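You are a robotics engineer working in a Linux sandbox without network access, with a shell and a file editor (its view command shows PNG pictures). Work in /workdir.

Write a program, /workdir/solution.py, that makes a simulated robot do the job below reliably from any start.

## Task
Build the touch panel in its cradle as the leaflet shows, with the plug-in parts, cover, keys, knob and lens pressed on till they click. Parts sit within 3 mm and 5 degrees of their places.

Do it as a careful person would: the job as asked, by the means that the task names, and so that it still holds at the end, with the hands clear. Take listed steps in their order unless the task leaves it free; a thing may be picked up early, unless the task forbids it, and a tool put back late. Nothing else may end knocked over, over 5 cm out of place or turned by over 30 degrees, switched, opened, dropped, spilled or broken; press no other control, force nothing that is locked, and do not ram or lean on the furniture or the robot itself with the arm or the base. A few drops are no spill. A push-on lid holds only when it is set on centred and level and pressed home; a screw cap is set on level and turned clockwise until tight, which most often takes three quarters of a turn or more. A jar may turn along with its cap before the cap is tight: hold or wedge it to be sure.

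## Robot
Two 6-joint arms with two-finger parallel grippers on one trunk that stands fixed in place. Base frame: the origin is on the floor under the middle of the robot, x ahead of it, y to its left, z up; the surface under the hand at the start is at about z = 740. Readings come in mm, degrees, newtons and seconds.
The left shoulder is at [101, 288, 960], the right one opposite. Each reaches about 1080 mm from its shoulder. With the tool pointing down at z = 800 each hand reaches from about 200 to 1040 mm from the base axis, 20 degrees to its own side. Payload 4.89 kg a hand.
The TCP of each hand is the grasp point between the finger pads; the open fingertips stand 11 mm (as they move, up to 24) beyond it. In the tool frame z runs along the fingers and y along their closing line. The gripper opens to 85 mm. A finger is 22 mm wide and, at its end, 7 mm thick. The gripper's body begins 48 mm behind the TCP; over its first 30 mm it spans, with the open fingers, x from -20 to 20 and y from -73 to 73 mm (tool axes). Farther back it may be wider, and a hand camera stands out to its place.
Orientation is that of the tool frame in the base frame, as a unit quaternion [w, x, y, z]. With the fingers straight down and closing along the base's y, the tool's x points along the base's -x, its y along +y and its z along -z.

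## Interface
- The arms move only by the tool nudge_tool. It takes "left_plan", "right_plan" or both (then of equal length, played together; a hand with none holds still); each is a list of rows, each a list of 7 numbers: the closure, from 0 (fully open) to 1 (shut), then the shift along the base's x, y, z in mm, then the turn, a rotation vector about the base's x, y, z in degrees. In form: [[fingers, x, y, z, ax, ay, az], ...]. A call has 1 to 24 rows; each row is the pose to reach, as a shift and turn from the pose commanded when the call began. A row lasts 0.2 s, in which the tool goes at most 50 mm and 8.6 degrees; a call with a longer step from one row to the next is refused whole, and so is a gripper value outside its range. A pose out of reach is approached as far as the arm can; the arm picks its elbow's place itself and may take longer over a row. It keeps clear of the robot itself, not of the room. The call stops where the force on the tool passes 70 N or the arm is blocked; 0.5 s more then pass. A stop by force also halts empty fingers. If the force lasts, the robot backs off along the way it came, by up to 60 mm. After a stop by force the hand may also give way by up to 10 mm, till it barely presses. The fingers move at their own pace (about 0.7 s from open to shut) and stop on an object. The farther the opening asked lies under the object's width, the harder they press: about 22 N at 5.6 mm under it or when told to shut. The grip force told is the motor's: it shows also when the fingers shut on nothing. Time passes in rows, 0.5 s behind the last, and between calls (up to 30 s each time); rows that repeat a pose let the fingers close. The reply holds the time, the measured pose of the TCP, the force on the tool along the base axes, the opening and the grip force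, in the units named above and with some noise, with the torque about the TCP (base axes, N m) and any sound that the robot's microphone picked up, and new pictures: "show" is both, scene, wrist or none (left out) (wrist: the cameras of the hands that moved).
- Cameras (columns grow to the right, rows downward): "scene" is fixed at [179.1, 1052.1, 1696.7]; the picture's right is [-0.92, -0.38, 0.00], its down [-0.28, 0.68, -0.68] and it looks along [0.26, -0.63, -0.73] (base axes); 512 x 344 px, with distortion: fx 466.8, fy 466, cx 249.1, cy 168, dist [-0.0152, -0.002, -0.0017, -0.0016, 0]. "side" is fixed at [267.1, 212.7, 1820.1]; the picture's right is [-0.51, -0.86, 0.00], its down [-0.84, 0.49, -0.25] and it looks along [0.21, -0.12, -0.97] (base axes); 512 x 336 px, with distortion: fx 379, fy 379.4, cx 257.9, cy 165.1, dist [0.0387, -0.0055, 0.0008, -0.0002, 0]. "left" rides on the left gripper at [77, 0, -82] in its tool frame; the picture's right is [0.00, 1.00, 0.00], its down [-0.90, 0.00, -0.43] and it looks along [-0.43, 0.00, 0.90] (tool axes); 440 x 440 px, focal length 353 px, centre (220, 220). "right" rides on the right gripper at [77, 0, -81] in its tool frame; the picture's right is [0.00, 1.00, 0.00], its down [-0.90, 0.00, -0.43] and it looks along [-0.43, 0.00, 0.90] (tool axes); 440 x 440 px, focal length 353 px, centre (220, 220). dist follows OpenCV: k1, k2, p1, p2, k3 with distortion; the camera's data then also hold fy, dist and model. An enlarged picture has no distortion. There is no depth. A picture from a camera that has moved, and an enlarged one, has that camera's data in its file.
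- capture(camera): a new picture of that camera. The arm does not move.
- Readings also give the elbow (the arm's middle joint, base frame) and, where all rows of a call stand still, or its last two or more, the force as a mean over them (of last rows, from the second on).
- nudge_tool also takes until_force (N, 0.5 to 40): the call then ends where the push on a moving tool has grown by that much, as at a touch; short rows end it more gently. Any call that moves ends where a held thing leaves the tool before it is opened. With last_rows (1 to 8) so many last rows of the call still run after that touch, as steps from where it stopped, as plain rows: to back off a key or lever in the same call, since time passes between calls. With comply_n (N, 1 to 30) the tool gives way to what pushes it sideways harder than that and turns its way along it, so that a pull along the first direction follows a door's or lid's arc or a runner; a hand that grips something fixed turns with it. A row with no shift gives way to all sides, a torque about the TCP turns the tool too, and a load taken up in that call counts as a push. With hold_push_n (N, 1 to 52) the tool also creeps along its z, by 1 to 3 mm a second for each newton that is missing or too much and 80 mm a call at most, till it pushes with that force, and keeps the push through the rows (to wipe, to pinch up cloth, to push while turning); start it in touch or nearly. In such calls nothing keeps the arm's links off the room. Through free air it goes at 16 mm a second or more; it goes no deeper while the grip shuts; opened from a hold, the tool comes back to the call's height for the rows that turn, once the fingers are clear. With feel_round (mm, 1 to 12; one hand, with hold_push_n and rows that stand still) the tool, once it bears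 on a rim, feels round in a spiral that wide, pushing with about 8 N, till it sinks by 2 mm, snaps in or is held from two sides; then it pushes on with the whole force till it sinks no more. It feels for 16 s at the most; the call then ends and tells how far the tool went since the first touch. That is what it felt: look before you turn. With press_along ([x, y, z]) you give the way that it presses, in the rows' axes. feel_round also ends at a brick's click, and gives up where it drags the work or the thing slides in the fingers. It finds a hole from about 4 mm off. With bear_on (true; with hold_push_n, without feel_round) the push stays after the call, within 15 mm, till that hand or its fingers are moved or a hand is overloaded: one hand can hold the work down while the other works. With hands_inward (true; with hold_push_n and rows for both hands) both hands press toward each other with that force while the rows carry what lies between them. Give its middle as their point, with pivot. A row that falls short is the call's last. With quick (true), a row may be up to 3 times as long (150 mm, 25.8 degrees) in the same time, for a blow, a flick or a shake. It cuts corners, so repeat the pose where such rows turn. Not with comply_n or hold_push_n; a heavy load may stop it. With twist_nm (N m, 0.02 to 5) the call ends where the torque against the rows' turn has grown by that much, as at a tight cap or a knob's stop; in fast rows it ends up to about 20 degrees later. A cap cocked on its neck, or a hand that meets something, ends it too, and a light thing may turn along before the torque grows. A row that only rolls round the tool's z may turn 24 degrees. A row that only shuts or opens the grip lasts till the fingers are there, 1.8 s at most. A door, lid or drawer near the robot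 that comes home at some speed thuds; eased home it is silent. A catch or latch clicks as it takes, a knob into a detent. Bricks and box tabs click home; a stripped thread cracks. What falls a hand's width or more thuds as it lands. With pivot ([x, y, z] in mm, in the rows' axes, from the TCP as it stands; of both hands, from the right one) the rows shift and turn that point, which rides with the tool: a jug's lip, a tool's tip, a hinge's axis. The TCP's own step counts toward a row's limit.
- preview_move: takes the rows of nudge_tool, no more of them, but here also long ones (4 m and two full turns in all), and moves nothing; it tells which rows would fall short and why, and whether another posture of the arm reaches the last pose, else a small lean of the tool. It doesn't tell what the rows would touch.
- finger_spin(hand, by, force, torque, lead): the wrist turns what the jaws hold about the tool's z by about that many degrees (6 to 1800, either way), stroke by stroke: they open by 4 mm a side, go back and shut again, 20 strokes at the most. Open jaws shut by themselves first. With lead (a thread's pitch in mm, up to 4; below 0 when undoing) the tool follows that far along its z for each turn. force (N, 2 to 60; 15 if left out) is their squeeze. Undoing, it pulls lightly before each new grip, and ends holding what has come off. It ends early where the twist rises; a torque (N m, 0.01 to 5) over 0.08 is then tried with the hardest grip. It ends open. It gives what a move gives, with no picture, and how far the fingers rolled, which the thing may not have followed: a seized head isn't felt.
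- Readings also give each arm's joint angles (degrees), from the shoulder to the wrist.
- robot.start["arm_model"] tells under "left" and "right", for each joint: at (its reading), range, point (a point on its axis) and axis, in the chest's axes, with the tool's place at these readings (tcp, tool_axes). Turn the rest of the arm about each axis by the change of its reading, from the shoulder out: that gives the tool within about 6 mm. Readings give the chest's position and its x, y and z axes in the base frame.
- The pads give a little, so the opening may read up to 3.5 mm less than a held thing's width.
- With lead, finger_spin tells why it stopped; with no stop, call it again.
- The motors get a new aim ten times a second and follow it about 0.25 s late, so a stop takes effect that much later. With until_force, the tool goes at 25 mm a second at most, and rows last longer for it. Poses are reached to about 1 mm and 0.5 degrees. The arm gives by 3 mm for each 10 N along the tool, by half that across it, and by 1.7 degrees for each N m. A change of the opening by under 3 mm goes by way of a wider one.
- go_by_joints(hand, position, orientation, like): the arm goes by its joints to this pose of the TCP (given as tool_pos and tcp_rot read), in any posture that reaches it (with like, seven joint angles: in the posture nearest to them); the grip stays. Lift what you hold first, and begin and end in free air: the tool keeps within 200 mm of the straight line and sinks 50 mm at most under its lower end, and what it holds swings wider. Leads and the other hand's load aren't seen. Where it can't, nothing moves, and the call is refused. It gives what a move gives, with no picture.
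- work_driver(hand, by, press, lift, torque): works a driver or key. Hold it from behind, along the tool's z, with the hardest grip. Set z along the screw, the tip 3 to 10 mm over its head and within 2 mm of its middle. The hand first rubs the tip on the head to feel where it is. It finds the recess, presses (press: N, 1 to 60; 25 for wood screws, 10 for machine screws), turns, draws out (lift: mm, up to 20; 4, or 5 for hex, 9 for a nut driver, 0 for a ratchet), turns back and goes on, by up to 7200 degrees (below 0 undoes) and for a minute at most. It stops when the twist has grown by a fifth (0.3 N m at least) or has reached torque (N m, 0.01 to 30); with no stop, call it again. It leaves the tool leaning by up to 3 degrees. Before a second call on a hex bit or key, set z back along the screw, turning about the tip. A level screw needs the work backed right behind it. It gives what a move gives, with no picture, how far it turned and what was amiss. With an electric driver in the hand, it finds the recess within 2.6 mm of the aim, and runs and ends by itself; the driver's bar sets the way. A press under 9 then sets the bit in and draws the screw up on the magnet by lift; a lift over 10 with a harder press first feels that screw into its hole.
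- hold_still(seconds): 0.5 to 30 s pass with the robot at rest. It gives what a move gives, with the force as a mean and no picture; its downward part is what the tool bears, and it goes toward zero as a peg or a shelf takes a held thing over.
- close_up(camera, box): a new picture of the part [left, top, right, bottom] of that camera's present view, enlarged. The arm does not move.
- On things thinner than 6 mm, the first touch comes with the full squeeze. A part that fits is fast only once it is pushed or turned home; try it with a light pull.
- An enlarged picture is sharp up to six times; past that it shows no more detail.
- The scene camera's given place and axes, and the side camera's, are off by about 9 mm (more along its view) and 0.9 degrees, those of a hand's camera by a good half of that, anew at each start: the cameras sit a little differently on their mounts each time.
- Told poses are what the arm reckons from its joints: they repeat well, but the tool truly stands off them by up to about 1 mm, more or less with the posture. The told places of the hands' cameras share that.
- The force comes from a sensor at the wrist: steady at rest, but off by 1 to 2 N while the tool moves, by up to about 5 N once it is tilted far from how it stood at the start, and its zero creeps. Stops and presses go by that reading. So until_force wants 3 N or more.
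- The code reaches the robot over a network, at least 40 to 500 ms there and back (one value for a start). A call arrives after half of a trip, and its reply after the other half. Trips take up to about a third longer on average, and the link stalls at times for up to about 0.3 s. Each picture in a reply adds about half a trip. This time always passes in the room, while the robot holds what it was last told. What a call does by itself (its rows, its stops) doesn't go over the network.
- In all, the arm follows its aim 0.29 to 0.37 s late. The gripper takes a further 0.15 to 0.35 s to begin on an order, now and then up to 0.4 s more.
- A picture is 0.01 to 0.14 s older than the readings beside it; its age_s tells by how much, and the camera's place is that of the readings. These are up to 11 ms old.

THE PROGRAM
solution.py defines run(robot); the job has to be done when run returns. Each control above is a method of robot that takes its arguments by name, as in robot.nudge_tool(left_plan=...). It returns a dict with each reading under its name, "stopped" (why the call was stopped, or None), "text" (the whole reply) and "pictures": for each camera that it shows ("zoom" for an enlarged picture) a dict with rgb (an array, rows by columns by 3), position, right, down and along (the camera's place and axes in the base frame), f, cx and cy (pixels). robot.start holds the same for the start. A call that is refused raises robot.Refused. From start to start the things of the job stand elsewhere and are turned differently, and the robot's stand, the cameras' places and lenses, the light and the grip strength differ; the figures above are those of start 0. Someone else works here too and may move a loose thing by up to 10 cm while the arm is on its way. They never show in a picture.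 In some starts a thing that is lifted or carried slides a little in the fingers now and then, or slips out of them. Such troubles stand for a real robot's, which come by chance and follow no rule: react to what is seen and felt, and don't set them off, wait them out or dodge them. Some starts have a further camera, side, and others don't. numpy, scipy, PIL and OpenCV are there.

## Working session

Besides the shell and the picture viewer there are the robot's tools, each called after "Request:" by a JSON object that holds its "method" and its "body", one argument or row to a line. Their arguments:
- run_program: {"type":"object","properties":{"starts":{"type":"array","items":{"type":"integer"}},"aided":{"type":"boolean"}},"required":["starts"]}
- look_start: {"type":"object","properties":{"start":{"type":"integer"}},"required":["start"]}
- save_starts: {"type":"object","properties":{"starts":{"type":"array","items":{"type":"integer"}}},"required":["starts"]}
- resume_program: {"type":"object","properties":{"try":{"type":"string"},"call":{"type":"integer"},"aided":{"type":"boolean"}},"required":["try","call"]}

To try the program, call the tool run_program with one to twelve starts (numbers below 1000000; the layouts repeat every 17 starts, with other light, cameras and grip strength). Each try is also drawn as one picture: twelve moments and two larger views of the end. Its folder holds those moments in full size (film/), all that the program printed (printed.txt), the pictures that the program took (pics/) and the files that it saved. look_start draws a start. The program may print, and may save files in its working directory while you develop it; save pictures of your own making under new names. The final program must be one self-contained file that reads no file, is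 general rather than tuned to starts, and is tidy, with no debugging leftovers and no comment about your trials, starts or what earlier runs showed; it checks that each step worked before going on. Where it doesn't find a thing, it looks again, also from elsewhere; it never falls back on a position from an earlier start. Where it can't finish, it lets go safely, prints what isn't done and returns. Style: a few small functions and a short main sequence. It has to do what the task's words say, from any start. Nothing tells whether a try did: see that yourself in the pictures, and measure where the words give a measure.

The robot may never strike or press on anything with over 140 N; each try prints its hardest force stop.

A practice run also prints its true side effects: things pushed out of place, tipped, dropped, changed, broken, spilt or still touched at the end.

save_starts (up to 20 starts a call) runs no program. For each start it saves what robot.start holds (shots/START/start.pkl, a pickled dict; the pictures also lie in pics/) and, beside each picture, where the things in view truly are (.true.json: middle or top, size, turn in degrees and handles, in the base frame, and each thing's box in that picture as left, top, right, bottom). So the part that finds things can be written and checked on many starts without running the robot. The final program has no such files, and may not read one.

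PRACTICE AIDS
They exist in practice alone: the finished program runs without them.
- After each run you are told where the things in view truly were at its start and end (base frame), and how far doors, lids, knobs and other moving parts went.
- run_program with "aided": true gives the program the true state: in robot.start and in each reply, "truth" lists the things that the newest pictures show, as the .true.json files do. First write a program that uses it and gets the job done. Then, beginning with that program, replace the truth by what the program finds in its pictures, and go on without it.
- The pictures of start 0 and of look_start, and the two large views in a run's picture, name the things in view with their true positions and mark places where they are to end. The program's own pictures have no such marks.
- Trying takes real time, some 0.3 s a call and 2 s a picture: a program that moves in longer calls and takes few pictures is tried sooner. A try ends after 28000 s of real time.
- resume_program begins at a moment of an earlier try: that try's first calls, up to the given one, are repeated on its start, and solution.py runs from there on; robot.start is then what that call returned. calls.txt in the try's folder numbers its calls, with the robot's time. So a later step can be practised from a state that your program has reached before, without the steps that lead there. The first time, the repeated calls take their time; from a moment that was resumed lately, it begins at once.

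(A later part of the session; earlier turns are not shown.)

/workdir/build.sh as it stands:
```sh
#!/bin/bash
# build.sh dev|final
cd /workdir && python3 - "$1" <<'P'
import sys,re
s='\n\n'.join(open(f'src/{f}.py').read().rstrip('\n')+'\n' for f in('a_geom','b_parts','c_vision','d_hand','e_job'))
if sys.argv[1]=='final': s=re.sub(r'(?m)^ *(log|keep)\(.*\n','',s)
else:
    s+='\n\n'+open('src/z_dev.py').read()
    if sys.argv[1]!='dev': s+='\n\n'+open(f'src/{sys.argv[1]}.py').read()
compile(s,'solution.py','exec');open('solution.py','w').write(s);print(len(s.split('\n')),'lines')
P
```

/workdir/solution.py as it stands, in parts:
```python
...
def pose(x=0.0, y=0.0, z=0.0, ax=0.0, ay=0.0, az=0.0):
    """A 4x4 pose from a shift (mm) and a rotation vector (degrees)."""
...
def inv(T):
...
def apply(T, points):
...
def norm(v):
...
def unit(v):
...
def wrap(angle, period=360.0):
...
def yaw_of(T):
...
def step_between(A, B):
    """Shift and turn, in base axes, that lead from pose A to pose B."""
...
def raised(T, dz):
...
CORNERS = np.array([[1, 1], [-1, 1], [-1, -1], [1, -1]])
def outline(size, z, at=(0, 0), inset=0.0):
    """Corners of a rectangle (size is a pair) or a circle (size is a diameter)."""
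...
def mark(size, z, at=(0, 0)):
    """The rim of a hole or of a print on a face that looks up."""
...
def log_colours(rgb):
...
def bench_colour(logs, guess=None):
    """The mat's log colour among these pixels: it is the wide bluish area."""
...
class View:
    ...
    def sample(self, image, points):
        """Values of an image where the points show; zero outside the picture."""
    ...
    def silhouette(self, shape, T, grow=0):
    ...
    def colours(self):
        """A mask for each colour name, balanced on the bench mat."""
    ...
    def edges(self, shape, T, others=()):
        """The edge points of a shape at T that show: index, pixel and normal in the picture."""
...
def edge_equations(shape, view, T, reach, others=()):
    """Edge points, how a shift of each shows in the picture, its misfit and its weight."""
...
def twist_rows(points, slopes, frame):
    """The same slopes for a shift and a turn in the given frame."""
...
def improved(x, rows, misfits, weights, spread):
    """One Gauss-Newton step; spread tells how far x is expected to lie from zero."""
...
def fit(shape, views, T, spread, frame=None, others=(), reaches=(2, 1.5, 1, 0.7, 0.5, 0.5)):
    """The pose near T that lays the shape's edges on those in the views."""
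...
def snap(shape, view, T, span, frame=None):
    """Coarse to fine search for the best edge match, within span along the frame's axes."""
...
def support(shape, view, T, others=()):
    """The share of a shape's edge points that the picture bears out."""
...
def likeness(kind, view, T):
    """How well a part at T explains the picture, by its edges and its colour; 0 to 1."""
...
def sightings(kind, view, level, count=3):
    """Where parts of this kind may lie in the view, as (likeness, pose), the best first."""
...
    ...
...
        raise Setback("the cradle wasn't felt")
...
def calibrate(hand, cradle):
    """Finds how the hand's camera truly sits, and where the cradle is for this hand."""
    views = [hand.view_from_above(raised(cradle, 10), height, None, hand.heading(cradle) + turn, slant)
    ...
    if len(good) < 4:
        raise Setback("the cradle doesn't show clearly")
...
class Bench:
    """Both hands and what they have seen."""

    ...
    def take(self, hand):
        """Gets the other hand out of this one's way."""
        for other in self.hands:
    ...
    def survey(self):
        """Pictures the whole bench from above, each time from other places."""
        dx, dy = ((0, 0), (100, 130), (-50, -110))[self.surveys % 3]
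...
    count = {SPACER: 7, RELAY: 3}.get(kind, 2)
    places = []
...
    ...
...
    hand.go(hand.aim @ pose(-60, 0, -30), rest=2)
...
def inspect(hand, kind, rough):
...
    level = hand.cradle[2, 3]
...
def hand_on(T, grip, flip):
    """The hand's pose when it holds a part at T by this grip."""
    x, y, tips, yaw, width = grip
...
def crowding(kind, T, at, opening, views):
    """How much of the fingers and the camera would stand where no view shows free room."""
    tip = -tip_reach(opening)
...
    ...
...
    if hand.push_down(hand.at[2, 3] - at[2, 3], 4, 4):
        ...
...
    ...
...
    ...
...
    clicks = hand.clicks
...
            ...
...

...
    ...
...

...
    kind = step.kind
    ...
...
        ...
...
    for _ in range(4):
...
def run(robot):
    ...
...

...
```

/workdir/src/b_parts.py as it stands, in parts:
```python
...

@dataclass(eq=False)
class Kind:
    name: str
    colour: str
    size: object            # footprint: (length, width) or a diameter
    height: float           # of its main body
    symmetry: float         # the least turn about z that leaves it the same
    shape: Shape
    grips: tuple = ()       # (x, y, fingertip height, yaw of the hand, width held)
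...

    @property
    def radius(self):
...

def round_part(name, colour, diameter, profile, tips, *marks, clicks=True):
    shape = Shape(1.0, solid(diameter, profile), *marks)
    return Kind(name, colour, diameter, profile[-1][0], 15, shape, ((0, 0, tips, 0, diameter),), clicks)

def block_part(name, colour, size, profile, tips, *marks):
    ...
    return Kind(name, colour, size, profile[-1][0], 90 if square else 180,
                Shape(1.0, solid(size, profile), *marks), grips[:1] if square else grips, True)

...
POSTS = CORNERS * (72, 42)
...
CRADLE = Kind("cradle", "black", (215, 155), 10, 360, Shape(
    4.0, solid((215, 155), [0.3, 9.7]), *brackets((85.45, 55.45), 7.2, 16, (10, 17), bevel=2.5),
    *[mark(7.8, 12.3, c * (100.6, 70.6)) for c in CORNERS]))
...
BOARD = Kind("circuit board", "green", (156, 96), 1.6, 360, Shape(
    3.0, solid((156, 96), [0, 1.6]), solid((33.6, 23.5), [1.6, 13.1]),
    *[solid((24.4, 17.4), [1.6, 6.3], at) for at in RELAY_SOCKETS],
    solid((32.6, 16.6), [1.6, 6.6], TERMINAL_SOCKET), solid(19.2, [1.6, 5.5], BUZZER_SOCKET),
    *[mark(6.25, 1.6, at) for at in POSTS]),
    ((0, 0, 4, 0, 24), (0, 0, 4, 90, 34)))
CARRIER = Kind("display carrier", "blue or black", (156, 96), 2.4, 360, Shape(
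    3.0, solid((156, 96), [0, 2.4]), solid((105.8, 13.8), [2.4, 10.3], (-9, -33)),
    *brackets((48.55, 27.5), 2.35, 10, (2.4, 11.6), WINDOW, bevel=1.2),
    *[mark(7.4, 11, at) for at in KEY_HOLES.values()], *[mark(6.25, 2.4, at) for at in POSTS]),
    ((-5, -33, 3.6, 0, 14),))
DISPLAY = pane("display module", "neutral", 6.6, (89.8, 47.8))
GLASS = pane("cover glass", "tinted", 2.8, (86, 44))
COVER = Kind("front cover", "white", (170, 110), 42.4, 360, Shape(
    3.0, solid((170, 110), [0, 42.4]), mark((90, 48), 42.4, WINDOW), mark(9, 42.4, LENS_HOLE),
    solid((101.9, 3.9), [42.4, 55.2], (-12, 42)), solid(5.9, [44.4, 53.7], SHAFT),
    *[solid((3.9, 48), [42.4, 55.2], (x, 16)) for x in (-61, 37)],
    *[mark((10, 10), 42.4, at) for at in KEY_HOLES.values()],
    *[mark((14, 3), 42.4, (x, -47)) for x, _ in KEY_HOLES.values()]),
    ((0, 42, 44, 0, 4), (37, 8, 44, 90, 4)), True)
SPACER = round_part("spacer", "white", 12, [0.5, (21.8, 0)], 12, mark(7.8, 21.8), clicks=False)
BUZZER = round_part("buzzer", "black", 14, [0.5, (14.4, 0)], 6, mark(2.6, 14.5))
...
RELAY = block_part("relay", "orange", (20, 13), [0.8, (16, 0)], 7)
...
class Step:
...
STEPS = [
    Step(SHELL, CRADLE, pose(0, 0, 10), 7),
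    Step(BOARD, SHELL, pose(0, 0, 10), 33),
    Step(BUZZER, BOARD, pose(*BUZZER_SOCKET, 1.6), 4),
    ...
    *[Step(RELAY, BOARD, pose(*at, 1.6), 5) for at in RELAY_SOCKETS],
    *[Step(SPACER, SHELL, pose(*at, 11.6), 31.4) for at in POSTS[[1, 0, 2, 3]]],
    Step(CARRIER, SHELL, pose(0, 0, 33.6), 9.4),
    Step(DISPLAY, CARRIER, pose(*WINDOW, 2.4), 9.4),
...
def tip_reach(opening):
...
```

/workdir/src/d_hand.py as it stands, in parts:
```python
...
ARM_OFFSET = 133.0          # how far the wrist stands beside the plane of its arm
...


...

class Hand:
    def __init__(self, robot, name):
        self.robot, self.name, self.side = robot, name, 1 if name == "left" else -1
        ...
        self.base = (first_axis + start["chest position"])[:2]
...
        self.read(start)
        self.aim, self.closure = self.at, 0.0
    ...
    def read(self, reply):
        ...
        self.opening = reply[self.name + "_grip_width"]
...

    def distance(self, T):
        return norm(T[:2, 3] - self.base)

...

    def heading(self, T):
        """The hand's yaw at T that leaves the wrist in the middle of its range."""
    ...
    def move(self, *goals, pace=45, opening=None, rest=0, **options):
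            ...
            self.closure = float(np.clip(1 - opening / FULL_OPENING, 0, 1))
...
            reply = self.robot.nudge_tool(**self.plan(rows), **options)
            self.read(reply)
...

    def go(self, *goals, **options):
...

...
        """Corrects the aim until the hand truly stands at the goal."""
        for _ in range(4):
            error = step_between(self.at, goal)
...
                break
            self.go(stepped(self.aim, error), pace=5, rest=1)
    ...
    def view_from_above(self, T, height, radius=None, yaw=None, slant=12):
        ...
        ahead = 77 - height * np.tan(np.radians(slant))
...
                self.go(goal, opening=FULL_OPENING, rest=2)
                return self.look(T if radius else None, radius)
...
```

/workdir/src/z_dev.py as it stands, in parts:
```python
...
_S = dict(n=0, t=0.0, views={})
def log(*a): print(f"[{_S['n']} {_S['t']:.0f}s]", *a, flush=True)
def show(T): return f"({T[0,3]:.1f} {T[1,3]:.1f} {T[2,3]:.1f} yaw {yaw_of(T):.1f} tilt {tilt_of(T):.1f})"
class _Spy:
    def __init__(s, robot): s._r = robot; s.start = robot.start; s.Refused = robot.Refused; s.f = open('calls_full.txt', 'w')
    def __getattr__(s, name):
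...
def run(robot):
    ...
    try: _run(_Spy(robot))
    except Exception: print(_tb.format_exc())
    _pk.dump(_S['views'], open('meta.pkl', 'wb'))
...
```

```bash
cd /workdir && python3 - <<'E'
import re
p='src/d_hand.py'; s=open(p).read()
s=s.replace('''ARM_REACH = 865.0           # of the upright hand, from the arm's first axis
''','''ARM_REACH = (200.0, 855.0)  # of the upright hand, from the arm's first axis
''')
s=s.replace('''class Hand:
''','''@dataclass
class Load:
    kind: Kind
    held: np.ndarray        # the part's pose in the hand
    width: float            # between the fingers

    def fills(self, opening):
        return max(0.7, self.width - 4.5) < opening < self.width + 3


class Hand:
''')
s=s.replace('''        self.mount, self.mat, self.cradle, self.clicks = np.eye(4), None, None, 0
''','''        self.mount = np.eye(4)          # how the camera truly sits, from where it is told to be
        self.mat = self.cradle = None   # the bench's colour and the cradle's pose, as this hand finds them
        self.load, self.clicks = None, 0
''')
s=s.replace('''        self.clicks += "click" in reply["text"]
''','''        heard = " ".join(line for line in reply["text"].splitlines() if line.startswith("heard"))
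        self.clicks += heard.count("snap") + heard.count("click") - heard.count("pop")
''')
s=s.replace('''        return norm(T[:2, 3] - self.base)

''','''        return norm(T[:2, 3] - self.base)

    def shortfall(self, T):
        return abs(self.distance(T) - np.clip(self.distance(T), *ARM_REACH))

''')
s=s.replace('''        poses = self.route(self.aim, goals, pace, 8) + [goals[-1]] * rest
        for first in range(0, len(poses), 21):
            rows = poses[first:first + 21]
            reply = self.robot.nudge_tool(**self.plan(rows), **options)
            self.read(reply)
            if reply["stopped"] or norm(step_between(self.at, rows[-1])) > 3.5:
                self.aim = self.at
                return reply["stopped"] or "fell short"
            self.aim = rows[-1]
        return None
''','''        poses, stopped = self.route(self.aim, goals, pace, 8) + [goals[-1]] * rest, None
        while poses and not stopped:
            rows, poses = poses[:21], poses[21:]
            reply = self.robot.nudge_tool(**self.plan(rows), **options)
            self.read(reply)
            short = norm(step_between(self.at, rows[-1])) > 3.5
            stopped = reply["stopped"] or ("fell short" if short else None)
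            self.aim = self.at if stopped else rows[-1]
            if self.load and not self.load.fills(self.opening):
                raise Setback("it slipped in the fingers")
        return stopped
''')
s=s.replace('''    def settle(self, goal):
        """Corrects the aim until the hand truly stands at the goal."""
        for _ in range(4):
            error = step_between(self.at, goal)
            if norm(error[:2]) < 0.25 and abs(error[2]) < 1 and norm(error[3:]) < 0.3:
''','''    def settle(self, goal, within=0.4):
        """Corrects the aim until the hand truly stands at the goal."""
        for _ in range(4):
            error = step_between(self.at, goal)
            if max(norm(error[:2]), abs(error[2]) / 3, norm(error[3:])) < within:
''')
s=s.replace('''        for turn in (0, 45, -45, 90, -90, 135, -135, 180):
            goal = pose(*T[:2, 3], T[2, 3] + height - 82, az=yaw + turn) @ pose(ahead)
            if self.can_go(goal):
''','''        for nearer, turn in product((0, 50, 100), (0, 45, -45, 90, -90, 135, -135, 180)):
            x, y = T[:2, 3] + nearer * unit(self.base + (400, 0) - T[:2, 3])
            goal = pose(x, y, T[2, 3] + height - 82, az=yaw + turn) @ pose(ahead)
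            if self.shortfall(goal) < 20 and self.can_go(goal):
''')
open(p,'w').write(s)

p='src/b_parts.py'; s=open(p).read()
s=s.replace('''    click: float = 0.0      # the most that it is pressed with, if it has to click
''','''    clicks: bool = False    # when it is pressed home
''')
s=s.replace('*marks, click=0.0):','*marks, clicks=True):').replace('diameter),), click)','diameter),), clicks)')
s=s.replace('grips[:1] if square else grips, 30)','grips[:1] if square else grips, True)').replace('(37, 8, 44, 90, 4)), 50)','(37, 8, 44, 90, 4)), True)')
s=s.replace('mark(7.8, 21.8))','mark(7.8, 21.8), clicks=False)').replace(', click=30)',')')
s=s.replace('for at in POSTS],\n    Step(CARRIER','for at in POSTS[[1, 0, 2, 3]]],\n    Step(CARRIER')
open(p,'w').write(s)
E
cat > src/e_job.py <<'E'
# ---------------------------------------------------------------- the bench

BENCH_Z = 740.0
TRAVEL = 135.0              # height of an empty hand over the bench between places


def feel_cradle(hand, cradle):
    """The cradle's pose, with its height found by a touch of the fingertips."""
    place = min((cradle @ pose(*c * (50, 25)) for c in CORNERS), key=hand.distance)
    over = pose(*place[:2, 3], BENCH_Z + TRAVEL, az=yaw_of(hand.aim))
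    hand.go(over, raised(over, 52 - TRAVEL), opening=20, rest=2)
    if not hand.push_down(32, 4, 1.5):
        raise Setback("the cradle wasn't felt")
    level = hand.at[2, 3] - tip_reach(hand.opening) - CRADLE.height
    hand.go(over)
    return pose(*cradle[:2, 3], level, az=yaw_of(cradle))


def calibrate(hand, cradle):
    """Finds how the hand's camera truly sits, and where the cradle is for this hand."""
    views = [hand.view_from_above(raised(cradle, 10), height, None, hand.heading(cradle) + turn, slant)
             for turn, height, slant in ((0, 330, 15), (0, 210, 28), (-70, 230, 10), (-140, 260, 25),
                                         (70, 280, 30), (140, 220, 15))]
    cradle = snap(CRADLE.shape, views[0], cradle, (15, 15, 10, 0, 0, 3))
    seen = [snap(CRADLE.shape, v, cradle, (18, 18, 6, 0, 0, 2)) for v in views]
    seen = [fit(CRADLE.shape, [v], T, (5, 5, 5, 1, 1, 1)) for v, T in zip(views, seen)]
    good = [(v, T) for v, T in zip(views, seen) if support(CRADLE.shape, v, T) > 0.5]
    if len(good) < 4:
        raise Setback("the cradle doesn't show clearly")
    cradle = feel_cradle(hand, cradle)
    rough, before, x = cradle, hand.mount, np.zeros(12)
    for reach in (None, None, None, 2, 1.5, 1, 1, 0.7, 0.7):
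        rows, misfits, weights = [], [], []
        for view, T in good:
            if reach:
                points, slopes, misfit, weight = edge_equations(CRADLE.shape, view, cradle, reach)
            else:
                corners = np.repeat(outline(CRADLE.size, 10), 3, 0)
                points, slopes, weight = apply(cradle, corners), np.tile(np.eye(3), (4, 1)), np.ones(12)
                misfit = ((apply(view.camera @ inv(view.told @ before) @ T, corners) - points) * slopes).sum(1)
            rows.append(np.c_[twist_rows(points, slopes, cradle), -twist_rows(points, slopes, view.camera)])
            misfits.append(misfit)
            weights.append(weight)
        x = improved(x, *map(np.concatenate, (rows, misfits, weights)),
                     (20, 20, 0, 0.03, 0.03, 3, 8, 8, 8, 1, 1, 1))
        cradle, hand.mount = rough @ pose(*x[:6]), before @ pose(*x[6:])
    hand.cradle = cradle
    log('calib', hand.name, x.round(2), cradle[:3, 3].round(2), [round(support(CRADLE.shape, v, cradle), 2) for v in views])


class Bench:
    """Both hands and what they have seen."""

    def __init__(self, robot):
        self.hands = [Hand(robot, "left"), Hand(robot, "right")]
        self.hand = self.hands[0]           # the one at work
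        self.views, self.surveys = [], 0
        self.leads = {}                     # for each kind, where to look for it
        self.built = {CRADLE: np.eye(4)}    # poses of the parts put in, from the cradle
        self.done = []                      # the steps
        self.bumps = []                     # hand poses that something was in the way of
        self.vacant = None                  # where the part in hand lay on the bench

    def take(self, hand):
        """Gets the other hand out of this one's way."""
        for other in self.hands:
            if other is not hand:
                self.park(other)
        self.hand = hand
        return hand

    def park(self, hand):
        parked = pose(*hand.base + (330, hand.side * 270), BENCH_Z + 320, az=hand.side * 30)
        if norm(step_between(hand.aim, parked)) > 10:
            hand.go(parked)

    def host(self, step):
        return self.hand.cradle @ self.built[step.host]

    def survey(self):
        """Pictures the whole bench from above, each time from other places."""
        dx, dy = ((0, 0), (100, 130), (-50, -110))[self.surveys % 3]
        self.views, self.leads, self.surveys = [], {}, self.surveys + 1
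        for hand, columns in zip(self.hands[::-1], ((-450, -170), (670, 390, 110))):
            self.take(hand)
            stops = [(590, y) for y in columns] + [(330, y) for y in columns[::-1]]
            views = []
            for x, y in stops:
                hand.move(pose(x + dx, y + dy, BENCH_Z + 320), opening=FULL_OPENING, rest=1)
                views.append(hand.look())
            hand.mat = bench_colour(np.array([log_colours(v.rgb[:280]) for v in views]), hand.mat)
            self.views += views

    def candidates(self, kind):
        if kind not in self.leads:
            self.leads[kind] = likely_places(kind, self.views)
        return self.leads[kind]

    def missing_clicks(self, steps):
        return sum(step.kind.clicks for step in steps) - sum(hand.clicks for hand in self.hands)


def apart(A, B):
    return norm(A[:2, 3] - B[:2, 3])


def in_cradle(hand, T, margin=0):
    return (np.abs((inv(hand.cradle) @ T)[:2, 3]) < np.array(CRADLE.size) / 2 + margin).all()


def likely_places(kind, views):
    """Where the views show something like this kind of part, as (likeness, pose), the best first."""
    count = {SPACER: 7, RELAY: 3}.get(kind, 2)
    places = []
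    for merit, T in sorted((s for v in views for s in sightings(kind, v, BENCH_Z, count)), key=lambda s: -s[0]):
        if merit > 0.3 and all(apart(T, U) > 15 for _, U in places):
            places.append((merit, T))
    log('leads', kind.name, [(round(m, 2), T[:2, 3].round().tolist()) for m, T in places[:7]])
    return places


def find_cradle(bench):
    bench.survey()
    if not bench.candidates(CRADLE):
        raise Setback("it isn't in sight")
    cradle = bench.candidates(CRADLE)[0][1]
    label = np.array([(x, -71, 10) for x in range(-18, 19)])
    cradle = max((cradle, cradle @ pose(az=180)), key=lambda T: sum(
        v.sample(v.colours["white"], apply(T, label)).sum() for v in bench.views))
    for hand in bench.hands:
        calibrate(bench.take(hand), cradle)
        cradle = hand.cradle


# ---------------------------------------------------------------- finding a part

def middle(kind, T):
    return T @ pose(z=kind.height / 2)


def fit_pane(hand, kind, T, views):
    """The pose of a display or glass, which may lie aslant on its rest."""
    hand.go(hand.aim @ pose(-60, 0, -30), rest=2)
    views.append(hand.look(T, kind.radius + 45))
    tries = []
    for ax, ay in product((-10, 0, 10), (-7, 0, 7)):
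        U = pose(*T[:2, 3], hand.cradle[2, 3] + 5, az=yaw_of(T)) @ pose(ax=ax, ay=ay)
        U = snap(kind.shape, views[0], U, (4, 4, 6, 0, 0, 3))
        U = fit(kind.shape, views, U, (5, 5, 5, 8, 8, 5), reaches=(3, 2, 2, 1.5, 1, 1, 0.7, 0.5))
        tries.append((np.mean([likeness(kind, v, U) for v in views]), U))
    log('pane', [round(m, 2) for m, _ in tries], show(max(tries, key=lambda s: s[0])[1]))
    return max(tries, key=lambda s: s[0])


def inspect(hand, kind, rough):
    """Looks closely where a part should lie; returns its likeness, its pose and the views."""
    level = hand.cradle[2, 3]
    height, radius, slant = (220, 70, 12) if kind.small else (270, kind.radius + 45, 18)
    views = [hand.view_from_above(pose(*rough[:2, 3], level + kind.height / 2), height, radius, slant=slant)]
    found = [s for s in sightings(kind, views[0], level) if not in_cradle(hand, s[1], -5)]
    log('inspect', kind.name, [(round(m, 2), T[:2, 3].round(1).tolist()) for m, T in found])
    merit, T = max(found, key=lambda s: s[0] - apart(s[1], rough) / 400, default=(0, None))
    if kind in (DISPLAY, GLASS) and merit > 0.25:
        merit, T = fit_pane(hand, kind, T, views)
    return merit, T, views


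def find(bench, step):
    """A loose part for this step, seen from close by: its pose and the views of it."""
    kind, target = step.kind, bench.host(step) @ step.seat
    for least in (0.65, 0.55, 0.5):
        leads, tried = bench.candidates(kind), []
        leads.sort(key=lambda s: 0.15 * all(h.shortfall(s[1]) + h.shortfall(target) for h in bench.hands) - s[0])
        while leads and len(tried) < 8:
            promise, rough = leads.pop(0)
            if in_cradle(bench.hand, rough, -5) and promise < 1 or any(apart(rough, U) < 15 for U in tried):
                continue
            tried.append(rough)
            hand = bench.take(min(bench.hands, key=lambda h: (
                h.shortfall(rough), max(h.distance(rough), h.distance(target)))))
            merit, T, views = inspect(hand, kind, rough)
            if merit > least:
                return T, views
            if promise > 0.65:
                wide = hand.view_from_above(pose(*rough[:2, 3], BENCH_Z), 380, slant=22)
                leads[:] = sorted(leads + likely_places(kind, [wide]), key=lambda s: -s[0])
        bench.survey()
    raise Setback("it isn't in sight")


# ---------------------------------------------------------------- picking up and carrying

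def hand_on(T, grip, flip):
    """The hand's pose when it holds a part at T by this grip."""
    x, y, tips, yaw, width = grip
    return T @ pose(x, y, tips + tip_reach(width), az=yaw + flip)


def crowding(kind, T, at, opening, views):
    """How much of the fingers and the camera would stand where no view shows free room."""
    tip = -tip_reach(opening)
    probes = [(x, side * (opening / 2 + y), tip + z, weight) for side in (-1, 1)
              for xs, y, z, weight in (((-11, -5, 0, 5, 11), 2, 0, 1), ((-11, -5, 0, 5, 11), 7, 0, 1),
                                       ((-8, 0, 8), 13, 6, 1), ((-15, 15), 4, 0, 0.3),
                                       ((-13, -5, 5, 13), 18, 6, 0.2), ((-17, 0, 17), 31, 38, 0.3))
              for x in xs] + [(-100, y, 75, 0.5) for y in (-20, 0, 20)]
    probes = np.array(probes)
    points = apply(at, probes[:, :3])
    free = np.max([v.sample(v.colours["bench"] | v.silhouette(kind.shape, T, 2), points) for v in views], 0)
    return ((1 - free) * probes[:, 3]).sum()


def at_travel(hand, T):
    return raised(T, BENCH_Z + TRAVEL - T[2, 3])


def choose_grasp(bench, kind, T, views, places):
    """The freest grasp that the arm can take to one of the places: hand's pose, load and place."""
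    hand, options = bench.hand, []
    for turn, (rank, grip), flip in product(np.arange(0, 360, kind.symmetry), enumerate(kind.grips),
                                            (0,) if kind.small else (0, 180)):
        part, width = T @ pose(az=turn), grip[4]
        at = hand_on(part, grip, flip)
        tips = apply(at, outline((22, width + 14), -tip_reach(width)))
        at = raised(at, max(0, hand.cradle[2, 3] + 0.6 - tips[:, 2].min()))
        cost = crowding(kind, T, at, width + 10, views + bench.views) + 0.2 * rank
        cost += 6 * sum(apart(at, B) < 5 and abs(wrap(yaw_of(at) - yaw_of(B), 180)) < 20 for B in bench.bumps)
        for place in places:
            there = place @ inv(part) @ at
            twists = np.abs([wrap(yaw_of(H) - hand.heading(H)) for H in (at, there)])
            effort = ((twists / 150) ** 2).sum() + abs(wrap(yaw_of(at) - yaw_of(there))) / 400
            if twists.max() < 168 and hand.shortfall(there) < 25:
                options.append((cost + effort, at, there, Load(kind, inv(at) @ part, width), place))
    for cost, at, there, load, place in sorted(options, key=lambda o: o[0])[:25]:
        if hand.can_go(at_travel(hand, at), at, at_travel(hand, at), at_travel(hand, there), there):
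            log('grasp', hand.name, round(cost, 2), show(at), show(there), load.width)
            return at, load, place
    return None


def pick(bench, at, load):
    """Grips the part with the hand at that pose, if it still lies there."""
    hand, kind, T = bench.hand, load.kind, at @ load.held
    hover = raised(at, 45)
    hand.go(at_travel(hand, at), hover, opening=load.width + 10, rest=2)
    hand.settle(hover, 0.8)
    view = hand.look(middle(kind, T), kind.radius + 12)
    seen = fit(kind.shape, [view], T, (1, 1, 0.2, 0, 0, 0 if np.isscalar(kind.size) else 1))
    log('hover', step_between(T, seen).round(2), round(support(kind.shape, view, seen), 2), round(likeness(kind, view, seen), 2))
    if support(kind.shape, view, seen) < 0.45 or apart(T, seen) > 2.5:
        raise Setback("it doesn't lie there any more")
    if hand.push_down(hand.at[2, 3] - at[2, 3], 4, 4):
        log('BUMP', step_between(hand.at, at).round(1))
        bench.bumps.append(at)
        hand.go(raised(hand.aim, 1.0))
        if hand.at[2, 3] - at[2, 3] > 2.5 + len(bench.bumps):
            raise Setback("something is in the way of the fingers")
    hand.set_opening(load.width - 12)
    log('gripped', hand.opening, load.width, step_between(hand.at, at).round(2))
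    if not load.fills(hand.opening):
        raise Setback("the fingers didn't close on it")
    x, _, z = (inv(hand.at) @ at)[:3, 3]
    hand.load, bench.vacant = Load(kind, pose(x, 0, z) @ load.held, hand.opening), T


def see_held(hand):
    """Looks how the part sits in the fingers now; returns the view."""
    kind, expected = hand.load.kind, hand.at @ hand.load.held
    view = hand.look(middle(kind, expected), 30 if kind.small else 200)
    pinch = hand.at @ pose(z=5 - tip_reach(hand.opening))
    spread = (3, 1, 3, 1, 6, 0 if np.isscalar(kind.size) else 1)
    tries = [fit(kind.shape, [view], T, spread, pinch, reaches=(1.5, 1, 1, 0.7, 0.5, 0.3, 0.3))
             for T in (expected, snap(kind.shape, view, expected, (6, 0, 6, 0, 12, 0), pinch))]
    log('held', [((step_between(hand.load.held, inv(hand.at) @ T)).round(2).tolist(), round(support(kind.shape, view, T), 2)) for T in tries])
    keep(what='held', kind=kind.name, held=hand.load.held)
    hand.load.held = inv(hand.at) @ max(tries, key=lambda T: support(kind.shape, view, T))
    return view


def carry(bench, place):
    """Lifts the part just clear of all that stands on the bench, and takes it over the place."""
    hand = bench.hand
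    clear = hand.cradle[2, 3] + (85 if COVER in bench.built else 70 if hand.load.kind.small else 78)
    lift = clear - (hand.at @ hand.load.held)[2, 3]
    hand.go(raised(hand.aim, min(lift, 12)), pace=6)
    hand.go(raised(hand.aim, max(lift - 12, 0)), pace=20)
    see_held(hand)
    hand.go(raised(place, clear - place[2, 3]) @ inv(hand.load.held), pace=22, rest=1)
    see_held(hand)


def release(hand):
    """Opens the fingers a little and rises clear."""
    hand.load = None
    hand.set_opening(hand.opening + 7)
    hand.go(raised(hand.aim, 15), pace=8)
    hand.go(raised(hand.aim, max(0, BENCH_Z + TRAVEL - hand.aim[2, 3])))


def set_down(bench, place):
    hand = bench.hand
    carry(bench, place)
    hand.go(raised(place @ inv(hand.load.held), 30), pace=20)
    hand.push_down(36, 4, 3)
    bench.candidates(hand.load.kind).insert(0, (2, place))
    release(hand)


def free_place(bench, kind):
    """A bare patch of the bench that both hands reach."""
    hand = bench.hand
    between = pose(hand.cradle[0, 3] - 130, 0, hand.cradle[2, 3])
    view = hand.view_from_above(between, 380, slant=22)
    ring = np.concatenate([outline(2 * r, 0) for r in np.linspace(3, kind.radius + 35, 12)])
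    places = [between @ pose(x, y) for x, y in product(range(-150, 151, 10), repeat=2)]
    bare = view.sample(view.colours["bench"], np.array([apply(P, ring) for P in places])).mean(1)
    merit = bare - [max(max(h.distance(P) for h in bench.hands), 600) / 1e4 for P in places]
    if bare[merit.argmax()] < 0.9:
        raise Setback("there is no room to hand it over")
    return places[merit.argmax()]


# ---------------------------------------------------------------- putting in

def press_home(hand, step, goal):
    """Lowers the part onto its seat; tells if it went all the way, and clicked if it should."""
    clicks = hand.clicks
    if step.entry > 12 and hand.push_down(step.entry - 4, 5, 2.5):
        log('stuck', step_between(goal, hand.at).round(2))
    for force in (5, 8, 12, 18) if step.kind.clicks else (5, 8):
        hand.push_down(hand.at[2, 3] - goal[2, 3] + 4 + force / 2, force, 1.0)
        gap = hand.at[2, 3] - goal[2, 3]
        log('down', force, step_between(goal, hand.at).round(2), hand.clicks - clicks)
        if gap < 4 and (hand.clicks > clicks or not step.kind.clicks):
            return True
        if force >= 8 and gap > 3:
            break
    return False


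def put_in(bench, step, place):
    """Lines the part up with its seat in one picture and lowers it, again if it catches."""
    hand, host = bench.hand, bench.host(step)
    carry(bench, place)
    for nudge in ((0, 0), (0, 0), (1.2, 0), (-1.2, 0), (0, 1.2), (0, -1.2)):
        hand.go(raised(place @ inv(hand.load.held), step.entry + 7), pace=12, rest=2)
        view = see_held(hand)
        others = [(step.kind.shape, hand.at @ hand.load.held)]
        seen = fit(step.host.shape, [view], host, (0.7, 0.7, 0.1, 0, 0, 0.1), place, others, (1.5, 1, 0.7, 0.5, 0.3))
        log('host', step_between(place, seen @ inv(host) @ place).round(2), round(support(step.host.shape, view, seen, others), 2), len(view.edges(step.host.shape, seen, others)[0]))
        goal = seen @ inv(host) @ place @ inv(hand.load.held) @ pose(*nudge)
        hand.settle(raised(goal, step.entry + 3))
        log('settled', step_between(goal, hand.at).round(2))
        if press_home(hand, step, goal):
            return release(hand)
    raise Setback("it doesn't go into its seat")


def seen_in_place(bench, step):
    """Looks at the seat, from several sides if need be; tells if the part sits right."""
    hand, kind, target = bench.hand, step.kind, bench.host(step) @ step.seat
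    turn = 0 if np.isscalar(kind.size) else 2
    for side in (0, 70, -140):
        view = hand.view_from_above(middle(kind, target), 200 if kind.small else 260, kind.radius + 12,
                                    yaw_of(hand.aim) + side, 20)
        T = fit(kind.shape, [view], target, (2, 2, 2, 1, 1, turn))
        off = step_between(target, T)
        log('CHECK', kind.name, off.round(2), round(support(kind.shape, view, T), 2), round(likeness(kind, view, T), 2))
        keep(what='check', kind=kind.name, target=target)
        if support(kind.shape, view, T) > 0.5 and norm(off[:2]) < 2 and abs(off[2]) < 3 and norm(off[3:]) < 2.5:
            bench.built[kind] = inv(hand.cradle) @ fit(kind.shape, [view], target, (2, 2, 0, 0, 0, turn))
            return True
    return False


def secure(bench, steps):
    """Presses the parts again, if one was heard to come loose, till it clicks back."""
    hand = bench.hand
    closed = steps[-1].host is COVER or steps[-1].kind is COVER
    exposed = [s for s in steps if s.kind.clicks and (s.host is not BOARD) == closed]
    for lift, step in product((0, 4), sorted(exposed[::-1], key=lambda s: s.kind is not COVER)):
        if bench.missing_clicks(steps) <= 0:
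            return
        log('SECURE', step.kind.name, lift)
        grip = step.kind.grips[0]
        at = min((hand_on(bench.host(step) @ step.seat, grip, flip) for flip in (0, 180)),
                 key=lambda H: abs(wrap(yaw_of(H) - hand.heading(H))))
        hand.go(at_travel(hand, at), raised(at, 16), opening=grip[4] + 8, rest=2)
        hand.settle(raised(at, 16))
        hand.push_down(14, 4, 3)
        hand.set_opening(grip[4] - 12)
        hand.go(raised(hand.aim, lift), pace=1)
        press_home(hand, step, raised(at, 2))
        release(hand)
    if bench.missing_clicks(steps) > 0:
        raise Setback("something came loose and doesn't click back")


# ---------------------------------------------------------------- the job

def build(bench, step):
    """Finds a part, brings it to its seat (by way of the other hand if need be) and checks it."""
    kind = step.kind
    T, views = find(bench, step)
    bench.candidates(kind).insert(0, (2, T))
    spins = range(0, 360, max(int(kind.symmetry), 180 if step.host is COVER else 90))
    grasp = choose_grasp(bench, kind, T, views, [bench.host(step) @ step.seat @ pose(az=a) for a in spins])
    direct = grasp is not None
    if not direct:
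        place = free_place(bench, kind)
        grasp = choose_grasp(bench, kind, T, views, [place @ pose(az=yaw_of(T) + a) for a in (0, 90, 180, 270)])
    if grasp is None:
        raise Setback("no grasp of it is in reach")
    at, load, place = grasp
    pick(bench, at, load)
    bench.leads[kind] = [s for s in bench.leads[kind] if apart(s[1], T) > 15]
    if not direct:
        set_down(bench, place)
        raise Setback("handed over")
    put_in(bench, step, place)
    if not seen_in_place(bench, step) and not kind.clicks:
        raise Setback("it doesn't sit right")
    if kind.clicks:
        secure(bench, bench.done + [step])


def let_go(bench):
    """Puts back what the hand still holds, and leaves it open and clear."""
    hand = bench.hand
    try:
        if hand.load:
            hand.go(hand.aim, rest=3)
            set_down(bench, bench.vacant)
    except Setback:
        if hand.load:
            log('LOST', hand.load.kind.name, show(hand.at @ hand.load.held), hand.opening)
            bench.candidates(hand.load.kind).insert(0, (2, hand.at @ hand.load.held))
    release(hand)


def persist(bench, name, action, *arguments):
    """Tries an action again after each setback; tells if it worked in the end."""
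    for _ in range(4):
        try:
            action(bench, *arguments)
            return True
        except (Setback, bench.hand.robot.Refused) as setback:
            log('SETBACK', name, setback)
            let_go(bench)
            if "in sight" in str(setback): return False
    return False


def run(robot):
    bench = Bench(robot)
    if persist(bench, CRADLE.name, find_cradle):
        for step in STEPS:
            log('=====', step.kind.name)
            bench.bumps = []
            if not persist(bench, step.kind.name, build, step):
                break
            bench.done.append(step)
    for hand in bench.hands:
        bench.park(hand)
    left = [step.kind.name for step in STEPS if step not in bench.done]
    print("Not done: " + ", ".join(left) if left else "The touch panel is built.")
E
sed -i "s/    print(' ' \* 2100 + '.')/    print('\\\\n' * 2100 + '.')/" src/z_dev.py; tail -2 src/z_dev.py; ./build.sh dev; python3 -m pyflakes solution.py 2>&1 | head
```

```text
    log('real', round(_time.time() - t0), 'cpu', round(_time.process_time()))
    print('\n' * 2100 + '.')
1197 lines
python3.13: No module named pyflakes
```

```bash
cd /workdir && python3 - <<'E'
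p='src/z_dev.py'; s=open(p).read()
s=s.replace('''def log(*a): print(f"[{_S['n']} {_S['t']:.0f}s]", *a, flush=True)''','''_E = []
def log(*a):
    print(f"[{_S['n']} {_S['t']:.0f}s]", *a, flush=True)
    if a[0] in ('SETBACK', 'LOST', 'SECURE', 'RESULT', 'real'): _E.append(f"[{_S['n']}] " + ' '.join(map(str, a))[:90])''')
s=s.replace("    print('\\n' * 2100 + '.')","    print(' ' * 2100 + '\\n'.join(_E[-12:]))")
s=s.replace("except Exception: print(_tb.format_exc())","except Exception: print(_tb.format_exc()); log('RESULT', 'CRASH', _tb.format_exc().split('\\n')[-2])")
open(p,'w').write(s)
p='src/e_job.py'; s=open(p).read()
s=s.replace('''    print("Not done''','''    log('RESULT', len(left), left[:1], bench.missing_clicks(bench.done))
    print("Not done''')
open(p,'w').write(s)
E
./build.sh dev
```

```text
1201 lines
```

Request:
{"method": "run_program", "body": {
  "starts": [0,1,2,3,4,5,6,8,9,10,11,12]
}}

```text
start 0: the program ran to its end; ended at 1345 s after 837 calls; force stops 0; side effects: none; picture: runs/010_start0/film.png
truly, at the start (base frame, mm): back shell middle [631.0, 321.0, 761.0], turned -94.0 degrees; circuit board middle [440.0, 458.0, 747.0], turned -168.0 degrees; spacer middle [660.0, 136.0, 751.0], turned -57.0 degrees; spacer middle [408.0, 201.0, 751.0], turned 101.0 degrees; spacer middle [526.0, 268.0, 751.0], turned 121.0 degrees; spacer middle [351.0, 249.0, 751.0], turned 116.0 degrees; display carrier middle [503.0, -107.0, 746.0], turned 89.0 degrees; display module middle [673.0, 490.0, 748.0], turned -12.0 degrees; cover glass middle [565.0, -329.0, 748.0], turned 32.0 degrees; relay middle [333.0, 429.0, 748.0], turned 86.0 degrees; relay middle [454.0, 268.0, 748.0], turned 173.0 degrees; terminal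 block middle [342.0, -185.0, 748.0], turned 98.0 degrees; buzzer middle [508.0, 331.0, 747.0], turned -95.0 degrees; front cover middle [644.0, -150.0, 768.0], turned -89.0 degrees; green key cap middle [404.0, 47.0, 748.0], turned -8.0 degrees; yellow key cap middle [475.0, -226.0, 748.0], turned -93.0 degrees
truly, at the end (base frame, mm): back shell middle [560.0, 100.0, 771.0], turned -90.0 degrees; circuit board middle [561.0, 100.0, 767.0], turned -90.0 degrees; spacer middle [519.0, 27.0, 773.0], turned -56.0 degrees; spacer middle [603.0, 172.0, 773.0], turned 116.0 degrees; spacer middle [518.0, 172.0, 773.0], turned 41.0 degrees; display carrier middle [561.0, 99.0, 790.0], turned -90.0 degrees; display module middle [575.0, 112.0, 790.0], turned -90.0 degrees; cover glass middle [574.0, 111.0, 795.0], turned 90.0 degrees; relay middle [542.0, 144.0, 770.0], turned 90.0 degrees; relay middle [580.0, 144.0, 770.0], turned 90.0 degrees; terminal block middle [542.0, 54.0, 770.0], turned 90.0 degrees; buzzer middle [580.0, 54.0, 769.0], turned -95.0 degrees; front cover middle [560.0, 100.0, 786.0], turned -90.0 degrees; green key cap middle [528.0, 154.0, 804.0], turned -90.0 degrees; yellow key cap middle [527.0, 124.0, 804.0], turned -1.0 degrees; blue key cap middle [527.0, 94.0, 804.0], turned 180.0 degrees
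s] real 1088 cpu 112
                                                                                                                                                                                                                                                                                                                                                                                                                                                                                                                                                                                                                                                                                                                                                                                                                                                                                                                                                                                                                                                                                                                                                                                                                                                                                                                                                                                                                                                                                                                                                                                                                                                                                                                                                                                                                                                                                                                                                                                                                                                                                                                                                                                    [237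] SETBACK relay it doesn't go into its seat
[284] SETBACK relay the left hand didn't get there (fell short)
[404] SETBACK spacer the fingers didn't close on it
[511] SETBACK display carrier the left hand didn't get there (fell short)
[607] SETBACK cover glass the right hand didn't get there (stopped in row 3 (right hand): the he
[837] RESULT 0 [] 0
[837] real 1088 cpu 112

start 1: the program ran to its end; ended at 1182 s after 666 calls; force stops 0; side effects: none; picture: runs/010_start1/film.png
truly, at the start (base frame, mm): back shell middle [703.0, 249.0, 761.0], turned -113.0 degrees; circuit board middle [515.0, 222.0, 747.0], turned -83.0 degrees; spacer middle [590.0, -242.0, 751.0], turned -37.0 degrees; spacer middle [455.0, 12.0, 751.0], turned -98.0 degrees; spacer middle [722.0, 95.0, 751.0], turned -63.0 degrees; spacer middle [469.0, 71.0, 751.0], turned -177.0 degrees; display carrier middle [431.0, -438.0, 746.0], turned 87.0 degrees; display module middle [641.0, 405.0, 751.0], turned -5.0 degrees; cover glass middle [726.0, -398.0, 746.0], turned -5.0 degrees; relay middle [604.0, 125.0, 748.0], turned -6.0 degrees; relay middle [409.0, 184.0, 748.0], turned 122.0 degrees; terminal block middle [541.0, -254.0, 748.0], turned 174.0 degrees; buzzer middle [480.0, -320.0, 747.0], turned 96.0 degrees; front cover middle [689.0, -222.0, 768.0], turned -79.0 degrees; green key cap middle [415.0, 37.0, 748.0], turned -179.0 degrees; yellow key cap middle [500.0, -171.0, 748.0], turned 85.0 degrees
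truly, at the end (base frame, mm): back shell middle [610.0, 0.0, 771.0], turned -90.0 degrees; circuit board middle [611.0, 1.0, 767.0], turned -90.0 degrees; spacer middle [653.0, 72.0, 773.0], turned -33.0 degrees; spacer middle [568.0, 73.0, 773.0], turned -100.0 degrees; spacer middle [568.0, -72.0, 773.0], turned -65.0 degrees; spacer middle [652.0, -72.0, 773.0], turned 157.0 degrees; display carrier middle [611.0, 0.0, 790.0], turned -90.0 degrees; display module middle [624.0, 12.0, 790.0], turned -90.0 degrees; cover glass middle [625.0, 12.0, 795.0], turned 90.0 degrees; relay middle [592.0, 45.0, 770.0], turned 89.0 degrees; relay middle [630.0, 45.0, 770.0], turned 89.0 degrees; terminal block middle [592.0, -45.0, 770.0], turned -90.0 degrees; buzzer middle [630.0, -45.0, 769.0], turned 155.0 degrees; front cover middle [610.0, 0.0, 786.0], turned -90.0 degrees; green key cap middle [578.0, 55.0, 804.0], turned 180.0 degrees; yellow key cap middle [577.0, 25.0, 804.0], turned 90.0 degrees
t isn't in sight
[666 1182s] RESULT 3 ['red key cap'] 0
Not done: red key cap, lens, knob
[666 1182s] real 950 cpu 109
                                                                                                                                                                                                                                                                                                                                                                                                                                                                                                                                                                                                                                                                                                                                                                                                                                                                                                                                                                                                                                                                                                                                                                                                                                                                                                              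                                                                                                                                                                                                                                                                                                                                                                                                                                                                                                                                                                                                                                                                                                                                                                                                                                                                      [212] SETBACK relay the left hand didn't get there (fell short)
[578] SETBACK red key cap it slipped in the fingers
[579] LOST red key cap (506.5 -66.1 824.1 yaw 11.5 tilt 0.2) 3.8
[662] SETBACK red key cap it isn't in sight
[666] RESULT 3 ['red key cap'] 0
[666] real 950 cpu 109

start 2: the program ran to its end; ended at 419 s after 258 calls; force stops 0; side effects: none; picture: runs/010_start2/film.png
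truly, at the start (base frame, mm): back shell middle [759.0, 278.0, 761.0], turned 92.0 degrees; circuit board middle [585.0, 271.0, 747.0], turned 79.0 degrees; spacer middle [581.0, 406.0, 751.0], turned 9.0 degrees; spacer middle [674.0, 190.0, 751.0], turned 166.0 degrees; spacer middle [787.0, 22.0, 751.0], turned 98.0 degrees; spacer middle [572.0, 126.0, 751.0], turned -64.0 degrees; display carrier middle [582.0, -224.0, 746.0], turned -95.0 degrees; display module middle [727.0, 447.0, 751.0], turned -6.0 degrees; cover glass middle [689.0, -348.0, 749.0], turned -1.0 degrees; relay middle [734.0, -80.0, 748.0], turned 173.0 degrees; relay middle [620.0, -91.0, 748.0], turned 14.0 degrees; terminal block middle [774.0, -60.0, 748.0], turned 124.0 degrees; buzzer middle [543.0, -14.0, 747.0], turned -134.0 degrees; front cover middle [731.0, -209.0, 768.0], turned -97.0 degrees; green key cap middle [477.0, 8.0, 748.0], turned 130.0 degrees; yellow key cap middle [441.0, -245.0, 748.0], turned 119.0 degrees
truly, at the end (base frame, mm): back shell middle [660.0, 50.0, 771.0], turned 90.0 degrees; circuit board middle [660.0, 50.0, 767.0], turned -90.0 degrees; spacer middle [581.0, 406.0, 751.0], turned 9.0 degrees; spacer middle [674.0, 190.0, 751.0], turned 166.0 degrees; spacer middle [787.0, 22.0, 751.0], turned 98.0 degrees; spacer middle [572.0, 126.0, 751.0], turned -64.0 degrees; display carrier middle [582.0, -224.0, 746.0], turned -95.0 degrees; display module middle [727.0, 447.0, 751.0], turned -6.0 degrees; cover glass middle [689.0, -348.0, 749.0], turned -1.0 degrees; relay middle [734.0, -80.0, 748.0], turned 173.0 degrees; relay middle [620.0, -91.0, 748.0], turned 14.0 degrees; terminal block middle [774.0, -60.0, 748.0], turned 124.0 degrees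; buzzer middle [679.0, 4.0, 769.0], turned -134.0 degrees; front cover middle [731.0, -209.0, 768.0], turned -97.0 degrees; green key cap middle [477.0, 8.0, 748.0], turned 130.0 degrees; yellow key cap middle [441.0, -245.0, 748.0], turned 119.0 degrees
 block it isn't in sight
[258 419s] RESULT 17 ['terminal block'] 0
Not done: terminal block, relay, relay, spacer, spacer, spacer, spacer, display carrier, display module, cover glass, front cover, green key cap, yellow key cap, blue key cap, red key cap, lens, knob
[258 419s] real 312 cpu 42
                                                                                                                                                                                                                                                                                                                                                                                                                                                                                                                                                                                                                                                                                                                                                                                                                                                                                                                                                                                                                                                                                                                                                                                                                                                                                                                                                                                                                                                                                                                                                                                                                                                                                                                                                                                                                                                                                                                          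                                                                                                                                                                                                                                                          [254] SETBACK terminal block it isn't in sight
[258] RESULT 17 ['terminal block'] 0
[258] real 312 cpu 42

start 3: the program ran to its end; ended at 670 s after 424 calls; force stops 0; side effects: none; picture: runs/010_start3/film.png
truly, at the start (base frame, mm): back shell middle [603.0, 231.0, 761.0], turned -102.0 degrees; circuit board middle [444.0, 253.0, 747.0], turned -87.0 degrees; spacer middle [637.0, 22.0, 751.0], turned -20.0 degrees; spacer middle [397.0, 24.0, 751.0], turned -1.0 degrees; spacer middle [372.0, 76.0, 751.0], turned 146.0 degrees; spacer middle [278.0, -239.0, 751.0], turned 146.0 degrees; display carrier middle [435.0, -236.0, 746.0], turned -95.0 degrees; display module middle [549.0, 433.0, 748.0], turned 0.0 degrees; cover glass middle [478.0, -437.0, 746.0], turned -12.0 degrees; relay middle [450.0, 447.0, 748.0], turned 51.0 degrees; relay middle [361.0, -44.0, 748.0], turned -118.0 degrees; terminal block middle [297.0, 66.0, 748.0], turned -120.0 degrees; buzzer middle [377.0, -126.0, 747.0], turned -135.0 degrees; front cover middle [578.0, -247.0, 768.0], turned 81.0 degrees; green key cap middle [687.0, -451.0, 748.0], turned 127.0 degrees; yellow key cap middle [330.0, -395.0, 748.0], turned -91.0 degrees
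truly, at the end (base frame, mm): back shell middle [510.0, 0.0, 771.0], turned -90.0 degrees; circuit board middle [509.0, 0.0, 767.0], turned -90.0 degrees; spacer middle [552.0, 72.0, 773.0], turned -21.0 degrees; spacer middle [468.0, 73.0, 773.0], turned -1.0 degrees; spacer middle [552.0, -72.0, 773.0], turned 130.0 degrees; spacer middle [468.0, -71.0, 773.0], turned 153.0 degrees; display carrier middle [509.0, 1.0, 790.0], turned -90.0 degrees; display module middle [523.0, 12.0, 790.0], turned -90.0 degrees; cover glass middle [477.0, -429.0, 746.0], turned -12.0 degrees; relay middle [490.0, 44.0, 770.0], turned 90.0 degrees; relay middle [528.0, 44.0, 770.0], turned -90.0 degrees; terminal block middle [491.0, -46.0, 770.0], turned -89.0 degrees; buzzer middle [529.0, -46.0, 769.0], turned -119.0 degrees; front cover middle [578.0, -247.0, 768.0], turned 81.0 degrees; green key cap middle [687.0, -451.0, 748.0], turned 127.0 degrees; yellow key cap middle [330.0, -395.0, 748.0], turned -91.0 degrees
: the right hand didn't get there (stopped in row 2 (right hand): the held thing left the tool; the commanded pose is now the measured one)
[424 670s] real 543 cpu 71
                                                                                                                                                                                                                                                                                                                                                                                                                                                                                                                                                                                                                                                                                                                                                                                                                                                                                                                                                                                                                                                                                                                                                                                                                                                    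                                                                                                                                                                                                                                                                                                                                                                                                                                                                                                                                                                                                                                                                                                                                                                                                                                                                                                                                [404] SETBACK cover glass the fingers didn't close on it
[421] SETBACK cover glass the fingers didn't close on it
[424] RESULT CRASH <run_path>.Setback: the right hand didn't get there (stopped in row 2 (right 
[424] real 543 cpu 71

start 4: the program ran to its end; ended at 792 s after 630 calls; force stops 0; side effects: none; picture: runs/010_start4/film.png
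truly, at the start (base frame, mm): back shell middle [573.0, 318.0, 761.0], turned -90.0 degrees; circuit board middle [401.0, 355.0, 747.0], turned -109.0 degrees; spacer middle [568.0, 2.0, 751.0], turned -78.0 degrees; spacer middle [622.0, 42.0, 751.0], turned -130.0 degrees; spacer middle [468.0, 241.0, 751.0], turned -75.0 degrees; spacer middle [581.0, 43.0, 751.0], turned -31.0 degrees; display carrier middle [380.0, -135.0, 746.0], turned -90.0 degrees; display module middle [613.0, 475.0, 743.0], turned -21.0 degrees; cover glass middle [546.0, -308.0, 748.0], turned 1.0 degrees; relay middle [325.0, 215.0, 748.0], turned -28.0 degrees; relay middle [295.0, 137.0, 748.0], turned 51.0 degrees; terminal block middle [251.0, 120.0, 748.0], turned -132.0 degrees; buzzer middle [573.0, 93.0, 747.0], turned 160.0 degrees; front cover middle [508.0, -157.0, 768.0], turned -96.0 degrees; green key cap middle [213.0, -32.0, 748.0], turned 41.0 degrees; yellow key cap middle [314.0, -26.0, 748.0], turned -56.0 degrees
truly, at the end (base frame, mm): back shell middle [461.0, 100.0, 771.0], turned -90.0 degrees; circuit board middle [460.0, 100.0, 767.0], turned -90.0 degrees; spacer middle [502.0, 28.0, 773.0], turned -67.0 degrees; spacer middle [503.0, 172.0, 773.0], turned -108.0 degrees; spacer middle [419.0, 29.0, 773.0], turned -25.0 degrees; spacer middle [419.0, 172.0, 773.0], turned -23.0 degrees; display carrier middle [460.0, 100.0, 790.0], turned -90.0 degrees; display module middle [474.0, 112.0, 790.0], turned -90.0 degrees; cover glass middle [474.0, 112.0, 795.0], turned 90.0 degrees; relay middle [480.0, 144.0, 770.0], turned -90.0 degrees; relay middle [442.0, 144.0, 770.0], turned 90.0 degrees; terminal block middle [441.0, 54.0, 770.0], turned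 -90.0 degrees; buzzer middle [479.0, 54.0, 769.0], turned 159.0 degrees; front cover middle [461.0, 100.0, 786.0], turned -90.0 degrees; green key cap middle [428.0, 154.0, 804.0], turned 90.0 degrees; yellow key cap middle [428.0, 124.0, 804.0], turned -180.0 degrees
                                                                                                                                                                                                                                                                                                                                                                                                                                                                                                                                                                                                                                                                                                                                                                                                                                                                                                                                                                                                                                                                                                                                                                                                                                                                                                                                                                                                                                                                                                                                                                                                                                                                                                                                                                                                                                                                                                                                                                                                                                                                                                                                [83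] SETBACK back shell it slipped in the fingers
[84] LOST back shell (572.8 318.8 817.2 yaw -89.8 tilt 0.2) 0.0
[526] SETBACK blue key cap it slipped in the fingers
[527] LOST blue key cap (320.7 -302.6 825.8 yaw 71.7 tilt 0.2) 4.5
[560] SETBACK blue key cap no grasp of it is in reach
[593] SETBACK blue key cap no grasp of it is in reach
[626] SETBACK blue key cap no grasp of it is in reach
[630] RESULT 4 ['blue key cap'] 0
[630] real 689 cpu 90

start 5: the program ran to its end; ended at 1337 s after 679 calls; force stops 0; side effects: none; picture: runs/010_start5/film.png
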